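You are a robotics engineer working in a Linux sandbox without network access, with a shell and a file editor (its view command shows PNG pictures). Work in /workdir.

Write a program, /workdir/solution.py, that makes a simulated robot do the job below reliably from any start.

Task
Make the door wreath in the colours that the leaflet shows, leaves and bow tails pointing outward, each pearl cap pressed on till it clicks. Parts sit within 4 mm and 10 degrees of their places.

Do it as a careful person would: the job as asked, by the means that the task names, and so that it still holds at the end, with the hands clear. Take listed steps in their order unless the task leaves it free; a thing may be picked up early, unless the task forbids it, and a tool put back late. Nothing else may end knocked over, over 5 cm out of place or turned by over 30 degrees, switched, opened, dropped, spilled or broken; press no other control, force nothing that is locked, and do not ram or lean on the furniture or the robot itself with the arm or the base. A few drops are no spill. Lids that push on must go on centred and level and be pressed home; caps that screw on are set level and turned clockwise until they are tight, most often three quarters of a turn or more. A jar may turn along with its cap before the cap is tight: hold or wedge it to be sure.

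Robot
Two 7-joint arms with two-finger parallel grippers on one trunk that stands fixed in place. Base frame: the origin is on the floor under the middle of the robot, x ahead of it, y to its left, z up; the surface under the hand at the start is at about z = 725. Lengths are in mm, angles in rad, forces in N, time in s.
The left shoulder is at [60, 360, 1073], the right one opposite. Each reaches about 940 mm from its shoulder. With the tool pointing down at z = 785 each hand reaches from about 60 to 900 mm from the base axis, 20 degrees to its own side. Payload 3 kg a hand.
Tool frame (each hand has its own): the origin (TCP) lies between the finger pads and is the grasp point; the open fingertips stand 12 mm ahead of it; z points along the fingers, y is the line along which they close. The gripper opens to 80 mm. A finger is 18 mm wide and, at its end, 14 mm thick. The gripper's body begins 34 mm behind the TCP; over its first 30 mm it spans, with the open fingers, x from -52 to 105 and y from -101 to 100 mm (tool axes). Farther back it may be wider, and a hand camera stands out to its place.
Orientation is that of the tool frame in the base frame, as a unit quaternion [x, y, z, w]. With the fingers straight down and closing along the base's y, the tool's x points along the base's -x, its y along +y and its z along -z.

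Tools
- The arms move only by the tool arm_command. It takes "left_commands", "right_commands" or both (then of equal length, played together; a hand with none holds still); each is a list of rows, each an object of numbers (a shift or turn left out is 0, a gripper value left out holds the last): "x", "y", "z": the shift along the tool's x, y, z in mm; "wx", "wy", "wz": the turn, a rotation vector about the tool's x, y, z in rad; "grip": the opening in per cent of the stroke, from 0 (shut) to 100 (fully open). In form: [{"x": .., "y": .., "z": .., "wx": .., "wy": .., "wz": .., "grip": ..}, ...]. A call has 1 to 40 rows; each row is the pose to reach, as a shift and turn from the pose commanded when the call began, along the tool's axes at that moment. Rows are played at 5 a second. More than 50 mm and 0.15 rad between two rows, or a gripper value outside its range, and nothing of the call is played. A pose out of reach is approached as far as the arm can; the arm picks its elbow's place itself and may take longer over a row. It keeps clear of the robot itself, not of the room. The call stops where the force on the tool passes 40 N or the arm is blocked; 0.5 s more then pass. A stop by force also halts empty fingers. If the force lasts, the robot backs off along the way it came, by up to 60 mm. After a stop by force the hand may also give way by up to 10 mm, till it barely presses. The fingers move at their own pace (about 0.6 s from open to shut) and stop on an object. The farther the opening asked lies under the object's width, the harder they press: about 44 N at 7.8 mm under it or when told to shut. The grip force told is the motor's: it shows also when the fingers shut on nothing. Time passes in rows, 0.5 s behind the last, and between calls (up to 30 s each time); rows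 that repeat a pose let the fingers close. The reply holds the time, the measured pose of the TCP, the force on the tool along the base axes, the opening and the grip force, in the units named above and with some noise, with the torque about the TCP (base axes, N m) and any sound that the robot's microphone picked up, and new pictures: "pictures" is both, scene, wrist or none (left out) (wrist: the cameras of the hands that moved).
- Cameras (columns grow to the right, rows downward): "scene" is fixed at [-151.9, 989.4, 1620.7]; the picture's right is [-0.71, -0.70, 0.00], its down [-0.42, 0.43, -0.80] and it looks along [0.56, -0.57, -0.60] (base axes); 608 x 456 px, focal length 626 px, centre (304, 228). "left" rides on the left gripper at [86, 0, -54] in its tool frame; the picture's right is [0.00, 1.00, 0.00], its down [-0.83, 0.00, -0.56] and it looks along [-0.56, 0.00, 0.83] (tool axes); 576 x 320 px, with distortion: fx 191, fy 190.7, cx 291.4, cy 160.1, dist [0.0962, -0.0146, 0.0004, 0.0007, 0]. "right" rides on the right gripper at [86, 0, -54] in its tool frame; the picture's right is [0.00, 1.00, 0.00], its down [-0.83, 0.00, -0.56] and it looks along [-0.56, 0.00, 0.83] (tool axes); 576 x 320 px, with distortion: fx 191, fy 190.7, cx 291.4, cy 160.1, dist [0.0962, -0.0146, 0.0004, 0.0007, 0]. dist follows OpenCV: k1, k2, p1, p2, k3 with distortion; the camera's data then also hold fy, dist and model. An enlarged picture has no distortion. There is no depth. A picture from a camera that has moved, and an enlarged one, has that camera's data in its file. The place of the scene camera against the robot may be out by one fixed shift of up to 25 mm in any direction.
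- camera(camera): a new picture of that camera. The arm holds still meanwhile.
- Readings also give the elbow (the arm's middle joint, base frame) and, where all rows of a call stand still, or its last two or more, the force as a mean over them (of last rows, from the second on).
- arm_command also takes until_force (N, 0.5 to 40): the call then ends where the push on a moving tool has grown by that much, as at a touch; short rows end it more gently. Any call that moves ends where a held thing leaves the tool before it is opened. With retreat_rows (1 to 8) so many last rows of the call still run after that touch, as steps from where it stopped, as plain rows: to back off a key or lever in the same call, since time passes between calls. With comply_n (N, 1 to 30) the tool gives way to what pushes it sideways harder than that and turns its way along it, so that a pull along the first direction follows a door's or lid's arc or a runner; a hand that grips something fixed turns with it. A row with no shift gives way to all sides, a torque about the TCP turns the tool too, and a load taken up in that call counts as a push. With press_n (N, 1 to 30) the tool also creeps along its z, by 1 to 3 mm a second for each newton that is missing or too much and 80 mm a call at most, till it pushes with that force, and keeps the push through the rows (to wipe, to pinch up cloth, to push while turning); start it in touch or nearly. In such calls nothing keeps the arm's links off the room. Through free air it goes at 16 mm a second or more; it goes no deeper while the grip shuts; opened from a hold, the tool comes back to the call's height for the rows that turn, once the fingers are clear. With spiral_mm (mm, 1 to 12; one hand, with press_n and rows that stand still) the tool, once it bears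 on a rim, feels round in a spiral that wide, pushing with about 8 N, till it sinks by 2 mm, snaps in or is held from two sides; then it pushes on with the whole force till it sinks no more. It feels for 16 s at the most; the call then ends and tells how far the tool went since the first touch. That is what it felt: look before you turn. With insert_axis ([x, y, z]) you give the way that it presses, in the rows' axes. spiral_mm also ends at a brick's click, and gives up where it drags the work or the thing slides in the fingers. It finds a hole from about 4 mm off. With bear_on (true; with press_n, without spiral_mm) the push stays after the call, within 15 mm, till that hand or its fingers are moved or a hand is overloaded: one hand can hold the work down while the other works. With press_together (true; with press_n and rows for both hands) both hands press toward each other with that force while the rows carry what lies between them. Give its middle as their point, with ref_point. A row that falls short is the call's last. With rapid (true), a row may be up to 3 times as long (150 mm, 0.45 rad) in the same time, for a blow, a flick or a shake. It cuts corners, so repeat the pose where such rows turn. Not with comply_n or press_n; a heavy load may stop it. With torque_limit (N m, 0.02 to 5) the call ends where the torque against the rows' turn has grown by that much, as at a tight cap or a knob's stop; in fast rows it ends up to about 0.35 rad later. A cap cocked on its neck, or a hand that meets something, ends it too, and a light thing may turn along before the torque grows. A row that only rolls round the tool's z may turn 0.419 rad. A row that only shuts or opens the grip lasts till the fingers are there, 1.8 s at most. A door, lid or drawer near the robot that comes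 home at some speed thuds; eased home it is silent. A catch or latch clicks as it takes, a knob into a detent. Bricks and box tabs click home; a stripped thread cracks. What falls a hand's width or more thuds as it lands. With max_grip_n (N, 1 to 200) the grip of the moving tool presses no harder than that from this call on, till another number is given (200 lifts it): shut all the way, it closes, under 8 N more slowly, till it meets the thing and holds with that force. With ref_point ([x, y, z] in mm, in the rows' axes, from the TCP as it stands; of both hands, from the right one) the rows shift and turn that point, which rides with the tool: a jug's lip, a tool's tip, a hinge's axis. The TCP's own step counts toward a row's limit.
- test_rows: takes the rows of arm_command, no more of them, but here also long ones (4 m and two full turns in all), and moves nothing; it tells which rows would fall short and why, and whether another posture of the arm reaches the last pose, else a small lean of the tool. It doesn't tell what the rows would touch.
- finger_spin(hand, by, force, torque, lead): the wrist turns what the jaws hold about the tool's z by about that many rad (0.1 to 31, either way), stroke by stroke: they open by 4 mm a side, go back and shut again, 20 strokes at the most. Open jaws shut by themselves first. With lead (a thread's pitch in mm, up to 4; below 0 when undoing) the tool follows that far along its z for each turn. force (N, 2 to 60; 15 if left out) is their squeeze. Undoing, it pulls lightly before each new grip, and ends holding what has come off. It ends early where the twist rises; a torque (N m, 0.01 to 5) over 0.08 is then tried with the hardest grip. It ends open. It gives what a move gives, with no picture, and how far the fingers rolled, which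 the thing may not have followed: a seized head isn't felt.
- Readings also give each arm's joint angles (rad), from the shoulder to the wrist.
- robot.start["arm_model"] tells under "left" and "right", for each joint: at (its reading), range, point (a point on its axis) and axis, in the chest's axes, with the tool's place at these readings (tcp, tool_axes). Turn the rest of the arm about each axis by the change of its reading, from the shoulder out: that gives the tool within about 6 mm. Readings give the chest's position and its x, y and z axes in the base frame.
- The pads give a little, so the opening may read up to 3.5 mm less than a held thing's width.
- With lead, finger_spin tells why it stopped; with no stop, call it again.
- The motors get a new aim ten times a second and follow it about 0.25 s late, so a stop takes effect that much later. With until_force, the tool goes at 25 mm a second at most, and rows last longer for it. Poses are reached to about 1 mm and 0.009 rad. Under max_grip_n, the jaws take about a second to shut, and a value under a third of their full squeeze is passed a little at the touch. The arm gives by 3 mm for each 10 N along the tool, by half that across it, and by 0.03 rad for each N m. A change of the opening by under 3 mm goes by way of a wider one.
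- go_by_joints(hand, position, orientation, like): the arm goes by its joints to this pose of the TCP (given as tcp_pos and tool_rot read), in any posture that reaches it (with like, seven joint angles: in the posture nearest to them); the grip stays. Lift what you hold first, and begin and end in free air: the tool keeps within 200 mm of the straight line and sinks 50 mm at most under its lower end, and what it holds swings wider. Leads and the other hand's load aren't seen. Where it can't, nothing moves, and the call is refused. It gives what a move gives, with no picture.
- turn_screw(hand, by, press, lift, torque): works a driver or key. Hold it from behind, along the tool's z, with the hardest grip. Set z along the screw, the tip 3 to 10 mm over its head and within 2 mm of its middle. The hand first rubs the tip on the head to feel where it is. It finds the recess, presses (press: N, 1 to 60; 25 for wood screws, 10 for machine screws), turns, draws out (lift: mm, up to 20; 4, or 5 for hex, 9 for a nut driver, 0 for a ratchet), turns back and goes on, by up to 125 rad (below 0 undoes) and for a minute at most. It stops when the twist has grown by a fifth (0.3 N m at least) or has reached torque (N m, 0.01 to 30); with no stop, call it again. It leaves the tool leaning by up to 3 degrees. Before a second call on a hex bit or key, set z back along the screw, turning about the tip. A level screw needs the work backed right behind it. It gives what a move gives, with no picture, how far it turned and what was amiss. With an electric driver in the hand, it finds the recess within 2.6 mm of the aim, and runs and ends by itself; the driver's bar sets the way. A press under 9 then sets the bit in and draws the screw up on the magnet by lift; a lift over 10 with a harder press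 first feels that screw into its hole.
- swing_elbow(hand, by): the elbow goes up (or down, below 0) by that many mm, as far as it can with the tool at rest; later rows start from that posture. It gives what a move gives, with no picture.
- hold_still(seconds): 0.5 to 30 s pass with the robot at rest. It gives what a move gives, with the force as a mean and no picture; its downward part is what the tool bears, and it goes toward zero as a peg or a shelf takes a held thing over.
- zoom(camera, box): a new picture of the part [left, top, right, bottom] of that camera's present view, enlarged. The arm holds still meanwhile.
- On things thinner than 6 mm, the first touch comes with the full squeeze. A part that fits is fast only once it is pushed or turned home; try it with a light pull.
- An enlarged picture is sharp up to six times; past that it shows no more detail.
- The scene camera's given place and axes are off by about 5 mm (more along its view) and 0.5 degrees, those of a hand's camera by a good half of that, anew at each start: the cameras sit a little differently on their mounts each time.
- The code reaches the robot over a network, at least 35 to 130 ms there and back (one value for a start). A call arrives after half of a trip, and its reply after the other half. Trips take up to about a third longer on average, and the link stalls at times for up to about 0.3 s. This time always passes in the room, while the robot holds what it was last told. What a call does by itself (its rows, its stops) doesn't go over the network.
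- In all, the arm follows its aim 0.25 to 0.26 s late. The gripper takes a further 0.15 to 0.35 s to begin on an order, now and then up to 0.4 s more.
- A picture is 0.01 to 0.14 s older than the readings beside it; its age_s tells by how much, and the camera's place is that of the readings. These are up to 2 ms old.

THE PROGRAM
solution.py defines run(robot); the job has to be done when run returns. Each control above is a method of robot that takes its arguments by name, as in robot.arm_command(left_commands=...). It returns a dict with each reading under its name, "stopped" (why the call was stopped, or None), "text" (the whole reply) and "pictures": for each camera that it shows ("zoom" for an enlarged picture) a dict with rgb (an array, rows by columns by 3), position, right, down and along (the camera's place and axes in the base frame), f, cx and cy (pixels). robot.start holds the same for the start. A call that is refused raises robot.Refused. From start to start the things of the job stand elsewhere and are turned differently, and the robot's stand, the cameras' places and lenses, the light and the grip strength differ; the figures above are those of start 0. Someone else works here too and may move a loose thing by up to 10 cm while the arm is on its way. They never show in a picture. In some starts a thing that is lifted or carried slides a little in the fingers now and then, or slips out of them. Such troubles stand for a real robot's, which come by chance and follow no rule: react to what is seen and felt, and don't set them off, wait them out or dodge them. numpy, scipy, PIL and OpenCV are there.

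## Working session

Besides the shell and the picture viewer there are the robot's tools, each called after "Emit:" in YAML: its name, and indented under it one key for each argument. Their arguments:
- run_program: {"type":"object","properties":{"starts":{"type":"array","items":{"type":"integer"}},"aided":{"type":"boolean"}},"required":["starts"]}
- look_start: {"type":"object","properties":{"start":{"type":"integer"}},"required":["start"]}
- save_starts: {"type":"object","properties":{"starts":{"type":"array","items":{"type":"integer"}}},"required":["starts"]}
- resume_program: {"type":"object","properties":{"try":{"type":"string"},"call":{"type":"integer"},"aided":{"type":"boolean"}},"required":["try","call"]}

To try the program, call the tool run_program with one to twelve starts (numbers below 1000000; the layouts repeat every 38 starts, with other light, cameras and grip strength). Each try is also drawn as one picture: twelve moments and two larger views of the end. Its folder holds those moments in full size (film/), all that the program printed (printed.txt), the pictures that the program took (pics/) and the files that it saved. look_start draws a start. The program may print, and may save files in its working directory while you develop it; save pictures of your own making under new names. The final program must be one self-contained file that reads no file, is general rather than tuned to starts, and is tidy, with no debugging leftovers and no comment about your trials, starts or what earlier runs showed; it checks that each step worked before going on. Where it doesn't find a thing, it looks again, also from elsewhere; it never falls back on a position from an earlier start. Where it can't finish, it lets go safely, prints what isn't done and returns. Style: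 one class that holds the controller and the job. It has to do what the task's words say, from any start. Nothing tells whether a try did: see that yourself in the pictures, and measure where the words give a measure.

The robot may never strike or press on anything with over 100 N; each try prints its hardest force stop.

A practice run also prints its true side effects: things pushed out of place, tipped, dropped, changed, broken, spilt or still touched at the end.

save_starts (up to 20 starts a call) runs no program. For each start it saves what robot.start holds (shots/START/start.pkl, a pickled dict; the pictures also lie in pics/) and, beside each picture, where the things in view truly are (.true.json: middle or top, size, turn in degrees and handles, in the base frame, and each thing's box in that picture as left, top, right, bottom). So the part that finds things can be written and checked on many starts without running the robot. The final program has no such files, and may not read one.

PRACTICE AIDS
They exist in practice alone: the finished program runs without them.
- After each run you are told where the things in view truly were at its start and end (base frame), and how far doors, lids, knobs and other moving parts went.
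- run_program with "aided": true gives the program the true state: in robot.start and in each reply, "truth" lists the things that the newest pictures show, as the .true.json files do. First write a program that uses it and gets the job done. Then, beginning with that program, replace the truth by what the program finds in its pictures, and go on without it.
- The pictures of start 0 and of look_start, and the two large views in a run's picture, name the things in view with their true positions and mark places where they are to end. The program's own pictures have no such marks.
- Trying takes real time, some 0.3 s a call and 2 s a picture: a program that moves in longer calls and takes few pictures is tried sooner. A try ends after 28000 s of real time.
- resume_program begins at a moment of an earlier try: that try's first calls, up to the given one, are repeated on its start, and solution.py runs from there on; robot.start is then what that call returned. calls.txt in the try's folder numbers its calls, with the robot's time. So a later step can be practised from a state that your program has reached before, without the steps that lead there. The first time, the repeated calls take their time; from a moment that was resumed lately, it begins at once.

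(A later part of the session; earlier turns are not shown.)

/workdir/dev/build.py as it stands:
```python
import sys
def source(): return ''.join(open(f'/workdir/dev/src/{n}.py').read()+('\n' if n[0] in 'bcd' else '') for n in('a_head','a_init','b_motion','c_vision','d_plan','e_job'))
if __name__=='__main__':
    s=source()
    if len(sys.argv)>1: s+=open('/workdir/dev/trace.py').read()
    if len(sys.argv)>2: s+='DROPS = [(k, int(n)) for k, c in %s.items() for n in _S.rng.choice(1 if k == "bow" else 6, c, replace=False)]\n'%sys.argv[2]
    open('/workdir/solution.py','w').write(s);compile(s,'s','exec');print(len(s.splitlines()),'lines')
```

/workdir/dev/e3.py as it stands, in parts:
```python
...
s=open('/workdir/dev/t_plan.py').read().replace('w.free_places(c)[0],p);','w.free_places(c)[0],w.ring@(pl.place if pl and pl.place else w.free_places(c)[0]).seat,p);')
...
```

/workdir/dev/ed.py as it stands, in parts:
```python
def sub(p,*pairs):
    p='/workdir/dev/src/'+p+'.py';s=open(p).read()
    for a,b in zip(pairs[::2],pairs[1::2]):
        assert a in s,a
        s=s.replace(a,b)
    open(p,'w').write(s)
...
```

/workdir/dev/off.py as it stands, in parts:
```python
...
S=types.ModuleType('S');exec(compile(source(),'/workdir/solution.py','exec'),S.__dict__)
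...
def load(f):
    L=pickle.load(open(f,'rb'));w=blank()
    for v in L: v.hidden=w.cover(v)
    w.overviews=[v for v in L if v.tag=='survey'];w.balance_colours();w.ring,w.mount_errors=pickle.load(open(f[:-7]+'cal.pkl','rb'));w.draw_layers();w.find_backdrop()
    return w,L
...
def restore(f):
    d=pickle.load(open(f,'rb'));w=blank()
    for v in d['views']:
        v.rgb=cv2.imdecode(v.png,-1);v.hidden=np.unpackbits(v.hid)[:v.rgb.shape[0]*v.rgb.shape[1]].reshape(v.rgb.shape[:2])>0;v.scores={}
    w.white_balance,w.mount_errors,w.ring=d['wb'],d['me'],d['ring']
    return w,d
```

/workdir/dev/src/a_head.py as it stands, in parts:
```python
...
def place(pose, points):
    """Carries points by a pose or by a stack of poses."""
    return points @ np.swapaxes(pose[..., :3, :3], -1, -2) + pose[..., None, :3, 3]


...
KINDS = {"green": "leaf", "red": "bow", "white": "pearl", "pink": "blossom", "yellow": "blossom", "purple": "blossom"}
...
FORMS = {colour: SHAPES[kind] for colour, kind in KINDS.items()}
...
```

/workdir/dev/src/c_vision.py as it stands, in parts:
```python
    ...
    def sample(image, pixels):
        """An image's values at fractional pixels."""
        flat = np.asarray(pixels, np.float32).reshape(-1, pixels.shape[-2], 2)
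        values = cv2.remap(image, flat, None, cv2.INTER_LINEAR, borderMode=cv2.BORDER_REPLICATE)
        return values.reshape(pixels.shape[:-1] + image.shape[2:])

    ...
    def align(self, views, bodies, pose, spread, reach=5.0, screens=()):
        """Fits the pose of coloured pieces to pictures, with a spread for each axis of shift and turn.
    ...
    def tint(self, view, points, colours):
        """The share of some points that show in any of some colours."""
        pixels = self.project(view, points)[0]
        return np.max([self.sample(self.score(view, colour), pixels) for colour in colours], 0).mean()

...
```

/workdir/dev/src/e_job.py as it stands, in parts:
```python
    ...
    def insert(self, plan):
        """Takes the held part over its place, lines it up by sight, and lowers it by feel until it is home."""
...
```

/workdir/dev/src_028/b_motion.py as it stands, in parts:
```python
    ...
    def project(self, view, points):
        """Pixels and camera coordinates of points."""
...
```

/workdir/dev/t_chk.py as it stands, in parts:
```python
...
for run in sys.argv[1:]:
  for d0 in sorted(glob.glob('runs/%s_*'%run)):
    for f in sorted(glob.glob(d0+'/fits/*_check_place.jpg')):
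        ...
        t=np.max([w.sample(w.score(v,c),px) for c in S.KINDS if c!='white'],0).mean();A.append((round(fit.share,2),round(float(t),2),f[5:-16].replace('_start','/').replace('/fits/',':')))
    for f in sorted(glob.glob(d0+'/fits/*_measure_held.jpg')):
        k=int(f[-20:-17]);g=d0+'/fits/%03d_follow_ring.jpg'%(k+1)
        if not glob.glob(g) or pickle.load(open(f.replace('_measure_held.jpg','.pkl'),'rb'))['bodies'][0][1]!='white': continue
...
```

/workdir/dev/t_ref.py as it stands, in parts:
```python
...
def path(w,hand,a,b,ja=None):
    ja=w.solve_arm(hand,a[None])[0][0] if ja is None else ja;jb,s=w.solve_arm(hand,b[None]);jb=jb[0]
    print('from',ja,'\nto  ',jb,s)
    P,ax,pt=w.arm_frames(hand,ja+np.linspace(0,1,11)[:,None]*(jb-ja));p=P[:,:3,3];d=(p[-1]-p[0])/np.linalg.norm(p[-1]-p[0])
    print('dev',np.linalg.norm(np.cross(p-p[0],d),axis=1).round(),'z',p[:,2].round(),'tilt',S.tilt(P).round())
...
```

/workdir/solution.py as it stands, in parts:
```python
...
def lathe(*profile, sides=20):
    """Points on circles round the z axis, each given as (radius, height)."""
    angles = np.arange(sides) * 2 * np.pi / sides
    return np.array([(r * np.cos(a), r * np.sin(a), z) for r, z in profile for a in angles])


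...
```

```bash
cd /workdir; cat dev/src/e_job.py | sed -n 290,560p
```

```text
        spot.clicked = self.snapped or (self.tool(hand) - tool)[2, 3] < 1.5
        self.withdraw(hand)
        if not spot.clicked:
            raise RuntimeError("it doesn't click")

    def doubt_pearls(self):
        """Takes the pearl caps near the hands as no longer clicked home."""
        for spot in self.places:
            if min(np.linalg.norm((self.ring @ spot.seat - self.tool(hand))[:3, 3]) for hand in HANDS) < 70:
                spot.clicked = False

    def draw_ring(self, move):
        """Shifts the ring over the table, holding it by its band, by a bare socket or by the part in a socket."""
        holds = [(HANGER_STEP, 11, 40)] + [(spot.step, 35 if spot.filled else 18, 16) for spot in self.places
                                          if spot.step not in PEGS and spot.filled == (spot.pose is not None)]
        index, yaw, lean = grid(range(len(holds)), (0, 180), (0, -10, 10)).T
        step, height, width = np.array(holds)[index.astype(int)].T
        tools = self.ring @ fitting(step) @ shift(z=height) @ turn("ZY", yaw, lean) @ DOWN @ shift(z=-12)
        leverage = np.abs(np.cross((self.ring @ fitting(step))[:, :3, 1], move)[:, 2]) / np.linalg.norm(move)
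        hand, tool, joints = self.reach_for(tools, width + PLAY + 4, (height > 30) * (2 + leverage))
        width = width[np.abs(tools - tool).max((1, 2)).argmin()]
        self.set_opening(hand, width + PLAY + 4)
        self.travel(hand, tool @ shift(z=-STANDOFF), joints)
        self.ring_measured = self.checked = False
        if self.slide(hand, tool, ease=2, until_force=5) < 2:
            self.set_opening(hand, 0, max_grip_n=20)
            if abs(self.opening(hand) - width) < 7:
                self.slide(hand, shift(*move) @ tool, step=2, until_force=15)
                gone = (self.aims[hand] - tool)[:3, 3] * [1, 1, 0]
                self.ring, self.drawn = shift(*gone) @ self.ring, self.drawn + gone
        self.let_go(hand, width + PLAY)
        self.update_heights()
        self.measure_ring()

    def make_room(self, spot):
        """Draws the ring back toward its hanger if the leaflet leaves the hand no room over a place."""
        options = FORMS[spot.colour].grasps
        upright = tilt(options.poses) < 11
        tools, heights = spot.seat @ options.poses[upright], ndimage.maximum_filter(self.surroundings, 3)
        rooms = [self.working_room(self.ring @ shift(y=-back) @ tools, options.widths[upright], heights).max()
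                 for back in range(41)]
        if rooms[0] <= 1 < max(rooms):
            self.draw_ring(-np.argmax(np.minimum(rooms, 8)) * self.ring[:3, 1])

    def uncover(self, part):
        """Draws the ring away from a part that lies on the table too close to it; tells whether it did.

        Where there is no room for that, the ring pushes the part some way off, to be drawn back from it next time.
        """
        covered = self.gaps_to_ring(GROUND) < 0
        covered[self.cells(np.concatenate([place(self.ring, FITTINGS)] + self.seated_clouds()))] = True
        room = np.minimum(ndimage.distance_transform_edt(~covered) * CELL, 30)
        moves = lathe((15, 0), (25, 0), (35, 0), sides=16)
        now, away, toward = (room[self.cells(part.cloud - way * moves[:, None])].mean(1) for way in (0, 1, -1))
        worth = np.maximum(away - now, (toward - now) / 3) - np.linalg.norm(moves, axis=1) / 20
        things = [GROUND[np.maximum(self.boards, self.backdrop_heights(35)) > TABLE]]
        things = np.concatenate(things + [other.cloud for other in self.loose if other is not part])
        things = things[self.gaps_to_ring(things) < 35]
        worth *= (self.gaps_to_ring(things - moves[:, None]) < 0).sum(1) <= (self.gaps_to_ring(things) < 0).sum()
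        worth *= np.linalg.norm(self.drawn + moves, axis=1) < 45
        if worth.max() > 1:
            self.draw_ring(moves[worth.argmax()])
        return worth.max() > 1

    def search_on(self, trouble):
        """Asks for a new map; after some vain searches, it first draws the ring off whatever its leaves hide."""
        self.map_is_fresh, self.misses = False, self.misses + 1
        if self.misses in (3, 6):
            hidden = place(self.ring @ fitting(np.array(SOCKETS)), np.array([[0, 30, 0]]))[:, 0]
            self.uncover(loose_part("white", hidden[0], hidden, 0))
        raise RuntimeError(trouble)

    def check_place(self, view, spot):
        """Ticks off a place if a picture shows its part sitting well there; otherwise it is left in doubt."""
        start, before, spot.pose = self.ring @ spot.pose, spot.pose, None
        spread = [2, 2, 2] + [0 if spot.colour == "white" else 4] * 3
        fit = self.align([view], self.bodies(spot.colour), start, spread, 5, self.screens(start[:3, 3]))
        spot.pose, spot.filled = before, False
        sound = spot.colour != "white" or (spot.clicked and self.is_pearly(view, fit.pose))
        if sound and fit.share > 0.5 and self.sits_at(spot, fit.pose):
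            self.fill(spot, fit.pose)
        return spot.filled

    def check_blossom(self, view, step):
        """Makes sure that a peg still has its blossom, which the pearl cap will hold from then on."""
        spot = next(spot for spot in self.places if spot.step == step and KINDS[spot.colour] == "blossom")
        if self.tint(view, place(self.ring @ spot.seat, lathe((9.5, 10))), [spot.colour]) < 0.5:
            spot.filled = False
            raise RuntimeError("the blossom under it has come off")

    def fill(self, spot, pose):
        """Ticks off a place."""
        spot.filled, spot.pose = True, np.linalg.inv(self.ring) @ pose
        self.forget_parts_at(spot)

    def forget_parts_at(self, spot):
        """Strikes what lies at a place off the list of loose parts."""
        point = self.part_at(spot).point
        self.loose = [part for part in self.loose
                      if part.colour != spot.colour or np.linalg.norm((part.point - point)[:2]) > 25]
        self.update_heights()

    # ---- the job ----

    def free_places(self, colour):
        """The places of a colour that are still to be filled; a pearl goes only on top of a blossom."""
        bare = [spot.step for spot in self.places if not spot.filled and KINDS[spot.colour] == "blossom"]
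        return [spot for spot in self.places
                if spot.colour == colour and not spot.filled and not (colour == "white" and spot.step in bare)]

    def get_ready(self):
        """Empties the hands and renews whatever isn't known any more."""
        if self.held:
            self.put_down(self.held.origin, self.held.origin_joints)
        if not (self.map_is_fresh and self.calibrated):
            self.survey()
        if not self.calibrated:
            self.calibrate_cameras()
        if not self.ring_measured:
            self.measure_ring()
        if not self.places:
            self.read_leaflet()

    def free_part(self, part, places):
        """For a part that is hemmed in: a plan once its neighbours are measured, or a neighbour to move away.

        If it lies on top of the wreath, a leaf beside it counts as loose again.
        """
        for spot in self.places:
            leaf = self.part_at(spot)
            beside = np.linalg.norm((leaf.point - part.point)[:2]) < 35
            if spot.colour == "green" and spot.filled and beside and not self.on_table(part):
                spot.filled, spot.pose = False, None
                self.loose.append(leaf)
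        near = [other for other in self.loose if 0 < np.linalg.norm(other.point - part.point) < 110]
        near.sort(key=lambda other: np.linalg.norm(other.point - part.point))
        near = [other for other in near if other.pose is not None or self.locate(other)]
        for candidate in ([part, *near] if near else []):
            plan = self.plan(candidate, places if candidate is part else [])
            if plan:
                return candidate, plan
        return part, None

    def next_part(self, colour, places):
        """The part to see to: one whose place is in doubt, else the loose one with the fewest setbacks."""
        for spot in places:
            if spot.pose is not None:
                self.forget_parts_at(spot)
                spot.pose = None
                self.loose.append(self.part_at(spot))
                return self.loose[-1]
        parts = [part for part in self.loose if part.colour == colour]
        if not parts:
            self.search_on("none is in sight")
        return min(parts, key=lambda part: (len(self.setbacks_of(part)), part.likeness < 0.9,
                                            np.linalg.norm(part.point - self.ring[:3, 3])))

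    def move_a_part(self, colour):
        """Takes one loose part of a colour to the wreath, or a step nearer to it."""
        places = self.free_places(colour)
        if colour == "red" and places[0].pose is None:
            self.make_room(places[0])
        part = self.next_part(colour, places)
        self.setbacks.append(Record(colour=colour, point=part.point, tool=np.zeros((4, 4))))
        if part.pose is None and not self.locate(part):
            self.search_on("it isn't where it was")
        self.misses = 0
        spot = next((spot for spot in places if self.sits_at(spot, part.pose)), None)
        if spot is None:
            self.carry(part, [spot for spot in places if not self.blocked(spot, part)] or places)
        else:
            self.fill(spot, part.pose)
            if colour == "white" and not spot.clicked:
                spot.filled = False
                self.click_pearl(spot)
        self.setbacks.pop()

    def blocked(self, spot, part):
        """Whether some loose part other than the given one lies over a place."""
        point = self.part_at(spot).point
        return any(np.linalg.norm((other.point - point)[:2]) < other.form.radius + 12
                   for other in self.loose if other is not part)

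    def carry(self, part, places):
        """Picks a part up, takes it to a place on the wreath or to a better spot, and looks whether it is home."""
        plan = self.plan(part, places)
        if plan is None:
            part, plan = self.free_part(part, places)
        fumbled = any(setback.tool.any() for setback in self.setbacks_of(part)[-2:])
        if plan is None or (plan.place is None and fumbled):
            pose, part.pose = part.pose, None
            if self.on_table(part) and self.uncover(part):
                raise RuntimeError("the ring had to make way for it")
            if plan is None:
                raise RuntimeError("no hand can take it")
            part.pose = pose
        self.setbacks[-1].tool = part.pose @ plan.grasp
        self.pick(part, plan)
        if plan.place is None:
            part.moves += 1
            self.put_down(plan.target @ plan.grasp, plan.joints, 2 * PLAY)
        else:
            self.insert(plan)
            view = self.close_view(plan.hand, part.point, 60)
            self.follow_ring([view])
            if not self.check_place(view, plan.place):
                raise RuntimeError("it doesn't seem to be home")

    def inspect(self):
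        """Looks the wreath over; a place that doesn't look right is left in doubt, to be seen to again."""
        points = np.array([(self.ring @ fitting(step))[:3, 3] + [0, 0, 25] for step in (0, 3, 6, -6, -3)])
        views = [self.look(self.handiest(point), point, 80, (160, 220), along=(0.4, 0, -0.9)) for point in points]
        self.follow_ring(views)
        for spot in self.places:
            if spot.filled and KINDS[spot.colour] != "blossom":
                nearest = np.argsort(np.linalg.norm(points - self.part_at(spot).point, axis=1))[:2]
                any(self.check_place(views[index], spot) for index in nearest)
        self.checked = True

    def clear_hands(self):
        """Sets down whatever is still held right where it is, and parks the arms."""
        if self.held:
            hand = self.held.hand
            self.slide(hand, shift(z=TABLE - self.tool(hand)[2, 3]) @ self.aims[hand], until_force=4)
            self.lay_down()
        for hand in HANDS:
            self.park(hand)

    def attempt(self, name, *actions):
        """Runs some actions in turn; tells whether all went well."""
        try:
            for action in actions:
                action()
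            return True
        except (RuntimeError, self.robot.Refused) as trouble:
            print(f"{name}: {trouble}")
            return False

    def fill_places(self):
        """Fills the free places colour by colour, and moves on when many attempts in a row have filled none."""
        for colour in dict.fromkeys(spot.colour for spot in self.places):
            patience = PATIENCE
            while patience and (places := self.free_places(colour)):
                self.attempt(f"{colour} {KINDS[colour]}", self.get_ready, lambda: self.move_a_part(colour))
                patience = PATIENCE if any(spot.filled for spot in places) else patience - 1

    def make_wreath(self):
        """Fills the places, then checks the whole wreath and puts right what is amiss."""
        ready = any(self.attempt("getting ready", self.get_ready) for _ in range(4))
        self.fill_places()
        for _ in range(3):
            if ready and not self.checked:
                self.attempt("checking the wreath", self.get_ready, self.inspect)
                self.fill_places()
        any(self.attempt("clearing the hands", self.clear_hands) for _ in range(2))
        missing = [f"{spot.colour} {KINDS[spot.colour]}" for spot in self.places if not spot.filled]
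        missing += [] if self.checked else ["the last check" if ready else "the whole wreath"]
        print("Not done: " + ", ".join(missing) if missing else "The wreath is done.")


def run(robot):
    WreathMaker(robot).make_wreath()
```

```bash
cd /workdir; cat dev/src/c_vision.py | sed -n 1,260p; cat dev/off.py
```

```text
    # ---- finding outlines ----

    def score(self, view, colour):
        """How much each pixel looks like a colour; the step at the outline of such a thing is about 1."""
        if colour not in view.scores:
            rgb = cv2.GaussianBlur(view.rgb.astype(np.float32), (0, 0), 0.6) * self.white_balance[view.hand] + 3
            if colour not in HUES:
                view.scores[colour] = np.log(rgb.min(-1) + 10) / np.float32(0.45)
            else:
                hue, saturation, _ = cv2.split(cv2.cvtColor(rgb.astype(np.float32), cv2.COLOR_RGB2HSV))
                low, high, least = HUES[colour]
                inside = (high - low) / 2 - np.abs((hue - (low + high) / 2 + 180) % 360 - 180)
                view.scores[colour] = np.clip(0.5 + np.minimum(inside / 4, (saturation - least) / 0.16), 0, 1)
        return view.scores[colour].astype(np.float32)

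    @staticmethod
    def sample(image, pixels):
        """An image's values at fractional pixels."""
        flat = np.asarray(pixels, np.float32).reshape(-1, pixels.shape[-2], 2)
        values = cv2.remap(image, flat, None, cv2.INTER_LINEAR, borderMode=cv2.BORDER_REPLICATE)
        return values.reshape(pixels.shape[:-1] + image.shape[2:])

    def cover(self, view, held=()):
        """The pixels hidden by the fingers and by some bodies in the tool frame."""
        hidden = np.zeros(view.rgb.shape[:2], np.uint8)
        for piece in finger_pieces(view.opening) + [piece for piece, _ in held]:
            pixels = self.project(view, place(view.tool, piece))[0]
            cv2.fillConvexPoly(hidden, cv2.convexHull(np.clip(pixels, -2e4, 2e4).astype(np.int32)), 1)
        return cv2.dilate(hidden, np.ones((9, 9), np.uint8)) > 0

    def outline(self, view, bodies, screens):
        """Points on the outline of coloured convex pieces that shows among some others: place, normal and colour."""
        hulls = []
        for index, (piece, colour) in enumerate([*bodies, *screens]):
            pixels, seen = self.project(view, piece)
            if seen[:, 2].min() > 15 and (pixels.max(0) > 0).all() and (pixels.min(0) < view.rgb.shape[1::-1]).all():
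                order = cv2.convexHull(pixels.astype(np.float32), returnPoints=False)[:, 0]
                distance = np.linalg.norm(seen.mean(0))
                hulls.append((distance, piece[order], pixels[order], LOOKS.index(colour) + 1, index))
        labels = np.zeros(view.rgb.shape[:2], np.uint8)
        rows = [np.zeros((0, 8))]
        for _, corners, pixels, label, index in sorted(hulls, key=lambda hull: -hull[0]):
            cv2.fillConvexPoly(labels, np.rint(pixels * 8).astype(np.int32), label, shift=3)
            if index >= len(bodies):
                continue
            corners = np.c_[corners, pixels]
            sides = np.roll(corners, -1, 0) - corners
            lengths = np.linalg.norm(sides[:, 3:], axis=1) + 1e-9
            along = np.arange(0, lengths.sum(), 4.0)
            side = np.searchsorted(np.cumsum(lengths), along)
            share = 1 - (np.cumsum(lengths)[side] - along) / lengths[side]
            normals = sides[side][:, [4, 3]] * [1, -1] / lengths[side, None]
            rows.append(np.c_[corners[side] + share[:, None] * sides[side], normals, np.full(len(side), label)])
        rows = np.concatenate(rows)
        rows = rows[((rows[:, 3:5] > 5) & (rows[:, 3:5] < np.array(labels.shape[::-1]) - 6)).all(1)]
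        inner, outer = (tuple(np.rint(rows[:, 3:5] + k * rows[:, 5:7]).astype(int).T[::-1]) for k in (-1.5, 2.5))
        rows = rows[(labels[inner] == rows[:, 7]) & (labels[outer] != rows[:, 7]) & ~view.hidden[outer]]
        return rows[:, :3], rows[:, 5:7], rows[:, 7].astype(int) - 1

    def edges(self, view, bodies, reach, screens=()):
        """Looks across a predicted outline for the real one: the gaps in mm, and the directions they lie in."""
        points, normals, labels = self.outline(view, bodies, screens)
        if not len(points):
            return Record(points=points, ways=points, gaps=np.zeros(0), found=np.zeros(0, bool))
        pixels, seen = self.project(view, points)
        ways = np.c_[normals, -(normals * seen[:, :2]).sum(1) / seen[:, 2]] * view.focus[0] / seen[:, 2:]
        scale = np.linalg.norm(ways, axis=1)
        span = int(max(3, reach * np.median(scale)))
        window = int(np.clip(0.6 * np.median(scale), 2, 5))
        probes = pixels[:, None] + np.arange(-span - window, span + window + 1)[:, None] * normals[:, None]
        profiles = np.zeros(probes.shape[:2])
        for label in set(labels):
            profiles[labels == label] = self.sample(self.score(view, LOOKS[label]), probes[labels == label])
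        kernel = np.linspace(1, 0.4, window)
        steps = ndimage.correlate1d(profiles, np.r_[kernel[::-1], 0, -kernel] / kernel.sum())[:, window:-window]
        steps = np.maximum(steps, -steps * np.take([REVERSAL.get(look, 0) for look in LOOKS], labels)[:, None])
        steps[self.sample(view.hidden.astype(np.float32), probes[:, window:-window]) > 0] = 0
        worth = np.tanh(steps) * (1 - 0.3 * np.abs(np.linspace(-1, 1, 2 * span + 1)))
        best = np.clip(worth.argmax(1), 1, 2 * span - 1)
        before, peak, after = (steps[np.arange(len(best)), best + k] for k in (-1, 0, 1))
        nudge = np.clip(0.5 * (after - before) / np.maximum(2 * peak - before - after, 1e-6), -1, 1)
        return Record(points=points, ways=ways / scale[:, None] @ self.camera_pose(view)[:3, :3].T,
                      gaps=(best - span + nudge) / scale, found=peak > 0.25)

    @staticmethod
    def leverage(edges, pose):
        """How the gaps close per shift and turn about the axes of a pose."""
        ways = edges.ways @ pose[:3, :3]
        return np.c_[ways, np.cross(place(np.linalg.inv(pose), edges.points), ways)]

    @staticmethod
    def robust_step(rows, gaps, scale, spread, prior):
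        """The step that closes most of the gaps, held to a prior step with some spread."""
        step = np.zeros(len(spread))
        for _ in range(4):
            weights = 1 / (1 + ((gaps - rows @ step) / scale) ** 2) / (3 * scale) ** 2
            step = np.linalg.solve(rows.T * weights @ rows + np.diag(spread ** -2.0),
                                   rows.T * weights @ gaps + prior / spread ** 2)
        return step

    def align(self, views, bodies, pose, spread, reach=5.0, screens=()):
        """Fits the pose of coloured pieces to pictures, with a spread for each axis of shift and turn.

        It also gives the share of the outline that matches, and how many more points match than don't.
        """
        start, spread = pose, np.r_[spread[:3], np.radians(spread[3:])] + 1e-4
        for reach in np.r_[np.geomspace(reach, 1.5, 5), 1.5, 1.5]:
            edges = [self.edges(view, moved(pose, bodies), reach, screens) for view in views]
            rows = np.concatenate([self.leverage(e, pose)[e.found] for e in edges])
            gaps = np.concatenate([e.gaps[e.found] for e in edges])
            pose = pose @ twist(self.robust_step(rows, gaps, reach / 4, spread, offset(pose, start)))
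        matches = [e.found & (np.abs(e.gaps) < 0.7) for e in edges]
        shares = [match.sum() / max(len(match), 25) for match in matches]
        return Record(pose=pose, share=(min(shares) + np.mean(shares)) / 2, support=(2 * np.hstack(matches) - 1).sum())

    @staticmethod
    def bodies(colour, pose=np.eye(4)):
        """The coloured convex pieces of a part in a pose."""
        return moved(pose, [(piece, colour) for piece in FORMS[colour].pieces] + FORMS[colour].marks)

    def held_bodies(self):
        return self.bodies(self.held.part.colour, self.held.pose)

    def silhouette(self, view, colour, point):
        """The patch of a colour nearest to a point: the distance field round it and its reach in all directions."""
        patch = cv2.morphologyEx((self.score(view, colour) > 0.5).astype(np.uint8), cv2.MORPH_CLOSE, np.ones((5, 5)))
        labels = ndimage.label(patch)[0]
        solid = np.argwhere(cv2.erode(patch, np.ones((9, 9))))
        if not len(solid):
            return None
        nearest = solid[np.linalg.norm(solid[:, ::-1] - self.project(view, point[None])[0], axis=1).argmin()]
        patch = ndimage.binary_fill_holes(labels == labels[tuple(nearest)])
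        away = cv2.GaussianBlur(ndimage.distance_transform_edt(~(patch | view.hidden)).astype(np.float32), (0, 0), 1.5)
        pixels = np.argwhere(patch)[:, ::-1]
        ways = lathe((1, 0), sides=24)[:, :2]
        return Record(field=np.dstack([away, np.gradient(away, axis=1), np.gradient(away, axis=0)]), ways=ways,
                      reach=(pixels @ ways.T).max(0))

    def rough_poses(self, views, colour, point):
        """The few poses, out of all the ways a part can lie, in which it best fills its patches in the pictures."""
        form = FORMS[colour]
        corners, solid = form.corners - form.middle, form.solid
        poses = np.concatenate([shift(*point) @ turn("ZXY", np.arange(0, 360, 25), *lean) for lean in LEANS])
        patches = [self.silhouette(view, colour, point) for view in views]
        if None in patches:
            return []
        for iteration in range(14):
            rows, gaps = [], []
            arms = corners @ poses[:, :3, :3].transpose(0, 2, 1)
            for view, patch in zip(views, patches):
                pixels, seen = self.project(view, arms + poses[:, None, :3, 3])
                values = self.sample(patch.field, pixels) * solid[:, None]
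                reach = pixels @ patch.ways.T
                short = np.maximum(patch.reach - reach.max(1), 0)
                ways = np.concatenate([-values[..., 1:], patch.ways * (short[..., None] > 0)], 1)
                ways = ways @ self.camera_pose(view)[:3, :2].T
                levers = np.concatenate([arms, np.take_along_axis(arms, reach.argmax(1)[..., None], 1)], 1)
                rows.append(np.concatenate([ways, np.cross(levers, ways) / 20 * (iteration > 1)], 2))
                gaps.append(np.c_[values[..., 0], short] * seen[..., 2].mean(1, keepdims=True) / view.focus[0])
            rows, gaps = np.concatenate(rows, 1), np.concatenate(gaps, 1)
            weighted = rows.transpose(0, 2, 1) / (1 + (gaps[:, None] / 5) ** 2)
            step = np.linalg.solve(weighted @ rows + np.eye(6), weighted @ gaps[..., None])[..., 0]
            poses[:, :3, :3] = Rotation.from_rotvec(step[:, 3:] / 20).as_matrix() @ poses[:, :3, :3]
            poses[:, :3, 3] += step[:, :3]
        lowest = place(poses, corners)[..., 2].min(1)
        misfit = np.log1p(gaps).mean(1) + 0.02 * np.maximum(np.abs(lowest - TABLE - 8) - 12, 0)
        best = []
        for pose in poses[np.argsort(misfit)[:80]] @ shift(*-form.middle):
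            if len(best) < 4 and all(form.tree.query(place(np.linalg.inv(other) @ pose, form.corners))[0].max() > 4
                                     for other in best):
                best.append(pose)
        return best

    def fit_part(self, views, colour, point):
        """The best fit of a loose part near a point, or None."""
        if colour == "white":
            return self.fit_pearl(views, point)
        fits = [self.align(views, self.bodies(colour), pose, [20, 20, 20, 30, 30, 30], 5, self.screens(point))
                for pose in self.rough_poses(views, colour, point)]
        return max(fits, key=lambda fit: fit.share, default=None)

    def fit_pearl(self, views, point):
        """The best fit of a pearl cap near a point, or None; one that has rolled over shows its flat face and hole."""
        centred = shift(*-FORMS["white"].middle)
        bodies = self.bodies("white", centred)
        fits = [self.align(views, bodies, shift(*(point + step)), [20, 20, 20, 0, 0, 0], 9)
                for step in lathe((0, 0), (9, 0), sides=4)[3:]]
        upright = max(fits, key=lambda fit: fit.share)
        fits = [self.align(views, bodies, upright.pose @ turn("ZX", yaw, lean), [3, 3, 3, 20, 20, 0], 3)
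                for lean, step in ((25, 120), (80, 40), (115, 40), (150, 72), (180, 360))
                for yaw in range(0, 360, step)]
        fit = max(fits, key=lambda fit: fit.support)
        if fit.support < upright.support + 25:
            fit = upright
        fit.pose = fit.pose @ turn("z", np.degrees(np.arctan2(fit.pose[2, 1], fit.pose[2, 0]))) @ centred
        return fit if self.is_pearly(views[0], fit.pose) else None

    def tint(self, view, points, colours):
        """The share of some points that show in any of some colours."""
        pixels = self.project(view, points)[0]
        return np.max([self.sample(self.score(view, colour), pixels) for colour in colours], 0).mean()

    def is_pearly(self, view, pose):
        """Whether what would be a pearl cap in some pose has none of the other parts' colours."""
        return self.tint(view, place(pose, FORMS["white"].points), KINDS.keys() - {"white"}) < 0.3

    def screens(self, point):
        """What there is of the wreath round a point."""
        bodies = moved(self.ring, sum(self.wreath_bodies(), []))
        return [body for body in bodies if np.linalg.norm(body[0].mean(0) - point) < 110]

    def calibrate(self, views):
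        """Fits the ring's pose and both cameras' places on their hands to pictures of the bare ring."""
        spread = np.r_[20, 20, 0.02, 1e-4, 1e-4, 0.1, np.tile([3, 3, 3, 0.01, 0.01, 0.01], 2)]
        start = self.ring
        for reach in (9, 7, 5, 4, 3, 2, 1.5, 1.5, 1.5):
            rows, gaps, shares = [], [], []
            for view in views:
                edges = self.edges(view, moved(self.ring, BARE_RING), reach)
                camera = -self.leverage(edges, self.camera_pose(view))
                rows.append(np.hstack([self.leverage(edges, self.ring)]
                                      + [camera * (hand == view.hand) for hand in HANDS])[edges.found])
                gaps.append(edges.gaps[edges.found])
                shares.append((np.abs(gaps[-1]) < 0.7).sum() / max(len(edges.gaps), 25))
            prior = np.r_[offset(self.ring, start), -np.concatenate([self.mount_errors[hand] for hand in HANDS])]
            step = self.robust_step(np.concatenate(rows), np.concatenate(gaps), reach / 4, spread, prior)
            self.ring = self.ring @ twist(step[:6])
            for hand, change in zip(HANDS, step[6:].reshape(2, 6)):
                self.mount_errors[hand] = self.mount_errors[hand] + change
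        return float(np.median(shares))

    # ---- the map of the table ----

    def balance_colours(self):
        """Takes the commonest tint in the overviews, the grey of the table, as each camera's white."""
        for hand in HANDS:
            pixels = [view.rgb[:200:2, 100:-100:2].reshape(-1, 3) for view in self.overviews if view.hand == hand]
            tints = np.log(np.concatenate(pixels) + 1.0)
            tints -= tints.mean(1, keepdims=True)
            grey = np.median(tints, 0)
            for radius in (0.16, 0.1, 0.06):
                apart = np.linalg.norm(tints - grey, axis=1)
                grey = np.median(tints[apart <= apart.min() + radius], 0)
            self.white_balance[hand] = np.exp(-grey).astype(np.float32)

    def sight(self, view, points):
        """The pixels of some points in an overview, and their distances (infinite for those that don't show well)."""
        pixels, seen = self.project(view, points)
        shown = (seen[..., 2] > 0) & (np.abs(pixels[..., 0] - 288) < 280) & (np.abs(pixels[..., 1] - 105) < 100)
        shown &= self.sample(view.hidden.astype(np.float32), pixels) == 0
        return pixels, np.where(shown, np.linalg.norm(seen, axis=-1), np.inf)

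    def draw_layers(self):
        """Maps of the table from above, each cell from the nearest picture: colours, spots and brightness slopes."""
        nearest = np.full(GROUND.shape[:2], np.inf)
        around = np.rint(lathe((18 / CELL, 0), sides=12)[:, :2]).astype(int)
        self.layers = {}
        for view in self.overviews:
            pixels, distance = self.sight(view, GROUND + [0, 0, BOARD])
            layers = {colour: self.sample(self.score(view, colour), pixels) for colour in HUES}
import sys,pickle,glob,time,types
import numpy as np,cv2
sys.path.insert(0,'/workdir/dev')
from build import source
np.set_printoptions(suppress=True,precision=2,linewidth=200)
S=types.ModuleType('S');exec(compile(source(),'/workdir/solution.py','exec'),S.__dict__)
START=pickle.load(open('/workdir/shots/0/start.pkl','rb'))
def blank(): return S.WreathMaker(types.SimpleNamespace(start=START))
def load(f):
    L=pickle.load(open(f,'rb'));w=blank()
    for v in L: v.hidden=w.cover(v)
    w.overviews=[v for v in L if v.tag=='survey'];w.balance_colours();w.ring,w.mount_errors=pickle.load(open(f[:-7]+'cal.pkl','rb'));w.draw_layers();w.find_backdrop()
    return w,L
def show(w,v,bodies,reach=1.5):
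    im=v.rgb.copy();e=w.edges(v,bodies,reach)
    for p,f,g in zip(w.project(v,e.points)[0],e.found,e.gaps): cv2.circle(im,tuple(int(round(x)) for x in p),1,(0,255,255) if f and abs(g)<.7 else (255,0,255),-1)
    return im
def save(ims,cols,name='dev/m1.png',k=1):
    ims=[cv2.resize(i,(int(576*k),int(320*k)),interpolation=cv2.INTER_AREA) if k else i for i in ims]
    while len(ims)%cols: ims.append(ims[0]*0)
    cv2.imwrite(name,np.vstack([np.hstack(ims[i:i+cols]) for i in range(0,len(ims),cols)])[:,:,::-1])
def yaw(T): return round(float(np.degrees(np.arctan2(T[1,0],T[0,0]))),2)
FILES=sorted(glob.glob('runs/01[01]_*/log.pkl'))
def restore(f):
    d=pickle.load(open(f,'rb'));w=blank()
    for v in d['views']:
        v.rgb=cv2.imdecode(v.png,-1);v.hidden=np.unpackbits(v.hid)[:v.rgb.shape[0]*v.rgb.shape[1]].reshape(v.rgb.shape[:2])>0;v.scores={}
    w.white_balance,w.mount_errors,w.ring=d['wb'],d['me'],d['ring']
    return w,d
```

```bash
cd /workdir; cat > dev/t_chk2.py <<'E'
import sys;sys.path.insert(0,'dev')
from off import *
B=[]
for run in sys.argv[1:]:
  for d0 in sorted(glob.glob('runs/%s_*'%run)):
    for f in sorted(glob.glob(d0+'/fits/*_measure_held.jpg')):
        k=int(f[-20:-17]);g=d0+'/fits/%03d_follow_ring.jpg'%(k+1)
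        if not glob.glob(g) or pickle.load(open(f.replace('_measure_held.jpg','.pkl'),'rb'))['bodies'][0][1]!='white': continue
        w,d=restore(g.replace('_follow_ring.jpg','.pkl'));v=d['views'][0];w.places=d['places']
        sp=min([s for s in w.places if S.KINDS[s.colour]=='blossom'],key=lambda s:np.linalg.norm(((w.ring@s.seat)-v.tool)[:2,3]))
        if sp.pose is None: continue
        w.ring=w.align([v],d['bodies'],d['pose'],d['spread'],d['reach'],d['screens']).pose
        pts=S.place(w.ring@sp.pose,S.FORMS[sp.colour].points)
        px=w.project(v,pts)[0]
        vis=(w.sample(v.hidden.astype(np.float32),px)==0)&(px>0).all(1)&(px<[576,320]).all(1)
        a=w.tint(v,pts,[sp.colour]);b=w.tint(v,pts[vis],[sp.colour])
        B.append((round(float(a),2),round(float(b),2),round(vis.mean(),2),sp.colour,g[5:-16].replace('_start','/').replace('/fits/',':')))
print(len(B));print(*sorted(B)[:25],sep='\n');print();print(*sorted(B,key=lambda b:b[1])[:15],sep='\n')
E
time python dev/t_chk2.py '02[1-8]' '03[0-3]'
```

```text
166
(0.34, 0.33, np.float64(0.98), 'purple', '033/9:019')
(0.69, 0.7, np.float64(0.99), 'pink', '028/14:209')
(0.7, 0.7, np.float64(1.0), 'pink', '027/8:161')
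(0.7, 0.7, np.float64(1.0), 'pink', '027/8:163')
(0.7, 0.7, np.float64(1.0), 'pink', '027/8:165')
(0.71, 0.71, np.float64(1.0), 'purple', '027/10:183')
(0.74, 0.74, np.float64(1.0), 'yellow', '028/10:118')
(0.76, 0.76, np.float64(0.99), 'pink', '028/10:170')
(0.77, 0.77, np.float64(1.0), 'purple', '027/10:254')
(0.77, 0.77, np.float64(1.0), 'yellow', '025/120:104')
(0.77, 0.77, np.float64(1.0), 'yellow', '027/11:118')
(0.77, 0.77, np.float64(1.0), 'yellow', '027/14:156')
(0.77, 0.77, np.float64(1.0), 'yellow', '027/14:158')
(0.77, 0.78, np.float64(0.98), 'pink', '028/9:133')
(0.77, 0.78, np.float64(0.98), 'yellow', '027/10:157')
(0.77, 0.82, np.float64(0.88), 'pink', '027/9:155')
(0.78, 0.78, np.float64(1.0), 'pink', '032/10:062')
(0.78, 0.78, np.float64(1.0), 'yellow', '025/118:106')
(0.78, 0.78, np.float64(1.0), 'yellow', '025/120:097')
(0.78, 0.78, np.float64(1.0), 'yellow', '027/14:154')
(0.79, 0.79, np.float64(1.0), 'pink', '028/19:159')
(0.79, 0.79, np.float64(1.0), 'purple', '028/20:184')
(0.79, 0.8, np.float64(0.99), 'yellow', '027/16:148')
(0.8, 0.8, np.float64(1.0), 'pink', '025/118:113')
(0.8, 0.8, np.float64(1.0), 'pink', '025/120:111')

(0.34, 0.33, np.float64(0.98), 'purple', '033/9:019')
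(0.7, 0.7, np.float64(1.0), 'pink', '027/8:161')
(0.7, 0.7, np.float64(1.0), 'pink', '027/8:163')
(0.7, 0.7, np.float64(1.0), 'pink', '027/8:165')
(0.69, 0.7, np.float64(0.99), 'pink', '028/14:209')
(0.71, 0.71, np.float64(1.0), 'purple', '027/10:183')
(0.74, 0.74, np.float64(1.0), 'yellow', '028/10:118')
(0.76, 0.76, np.float64(0.99), 'pink', '028/10:170')
(0.77, 0.77, np.float64(1.0), 'yellow', '025/120:104')
(0.77, 0.77, np.float64(1.0), 'purple', '027/10:254')
(0.77, 0.77, np.float64(1.0), 'yellow', '027/11:118')
(0.77, 0.77, np.float64(1.0), 'yellow', '027/14:156')
(0.77, 0.77, np.float64(1.0), 'yellow', '027/14:158')
(0.78, 0.78, np.float64(1.0), 'yellow', '025/118:106')
(0.78, 0.78, np.float64(1.0), 'yellow', '025/120:097')
real	0m13.677s
user	0m13.528s
sys	0m0.643s
```

```bash
cd /workdir; python - <<'E'
import sys;sys.path.insert(0,'dev')
from ed import *
sub('e_job.py','place(self.ring @ spot.seat, lathe((9.5, 10))), [spot.colour])','place(self.ring @ spot.pose, FORMS[spot.colour].points), [spot.colour])')
E
cat dev/ed.py; grep -n "def check_blossom" -A8 dev/src/e_job.py; python dev/build.py; awk 'length>120' solution.py | wc -l; wc -l solution.py; python -m pyflakes solution.py 2>&1 | head; cat dev/build.py
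```

```text
def sub(p,*pairs):
    p='/workdir/dev/src/'+p+'.py';s=open(p).read()
    for a,b in zip(pairs[::2],pairs[1::2]):
        assert a in s,a
        s=s.replace(a,b)
    open(p,'w').write(s)
def between(p,a,b,new):
    p='/workdir/dev/src/'+p+'.py';s=open(p).read();i=s.index(a);j=s.index(b,i) if b else len(s)
    open(p,'w').write(s[:i]+new+s[j:])
373:    def check_blossom(self, view, step):
374-        """Makes sure that a peg still has its blossom, which the pearl cap will hold from then on."""
375-        spot = next(spot for spot in self.places if spot.step == step and KINDS[spot.colour] == "blossom")
376-        if self.tint(view, place(self.ring @ spot.seat, lathe((9.5, 10))), [spot.colour]) < 0.5:
377-            spot.filled = False
378-            raise RuntimeError("the blossom under it has come off")
379-
380-    def fill(self, spot, pose):
381-        """Ticks off a place."""
1807 lines
0
1807 solution.py
python3.13: No module named pyflakes
import sys
def source(): return ''.join(open(f'/workdir/dev/src/{n}.py').read()+('\n' if n[0] in 'bcd' else '') for n in('a_head','a_init','b_motion','c_vision','d_plan','e_job'))
if __name__=='__main__':
    s=source()
    if len(sys.argv)>1: s+=open('/workdir/dev/trace.py').read()
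    if len(sys.argv)>2: s+='DROPS = [(k, int(n)) for k, c in %s.items() for n in _S.rng.choice(1 if k == "bow" else 6, c, replace=False)]\n'%sys.argv[2]
    open('/workdir/solution.py','w').write(s);compile(s,'s','exec');print(len(s.splitlines()),'lines')Traceback (most recent call last):
  File "<stdin>", line 3, in <module>
  File "/workdir/dev/ed.py", line 2, in sub
    p='/workdir/dev/src/'+p+'.py';s=open(p).read()
                                    ~~~~^^^
FileNotFoundError: [Errno 2] No such file or directory: '/workdir/dev/src/e_job.py.py'
```

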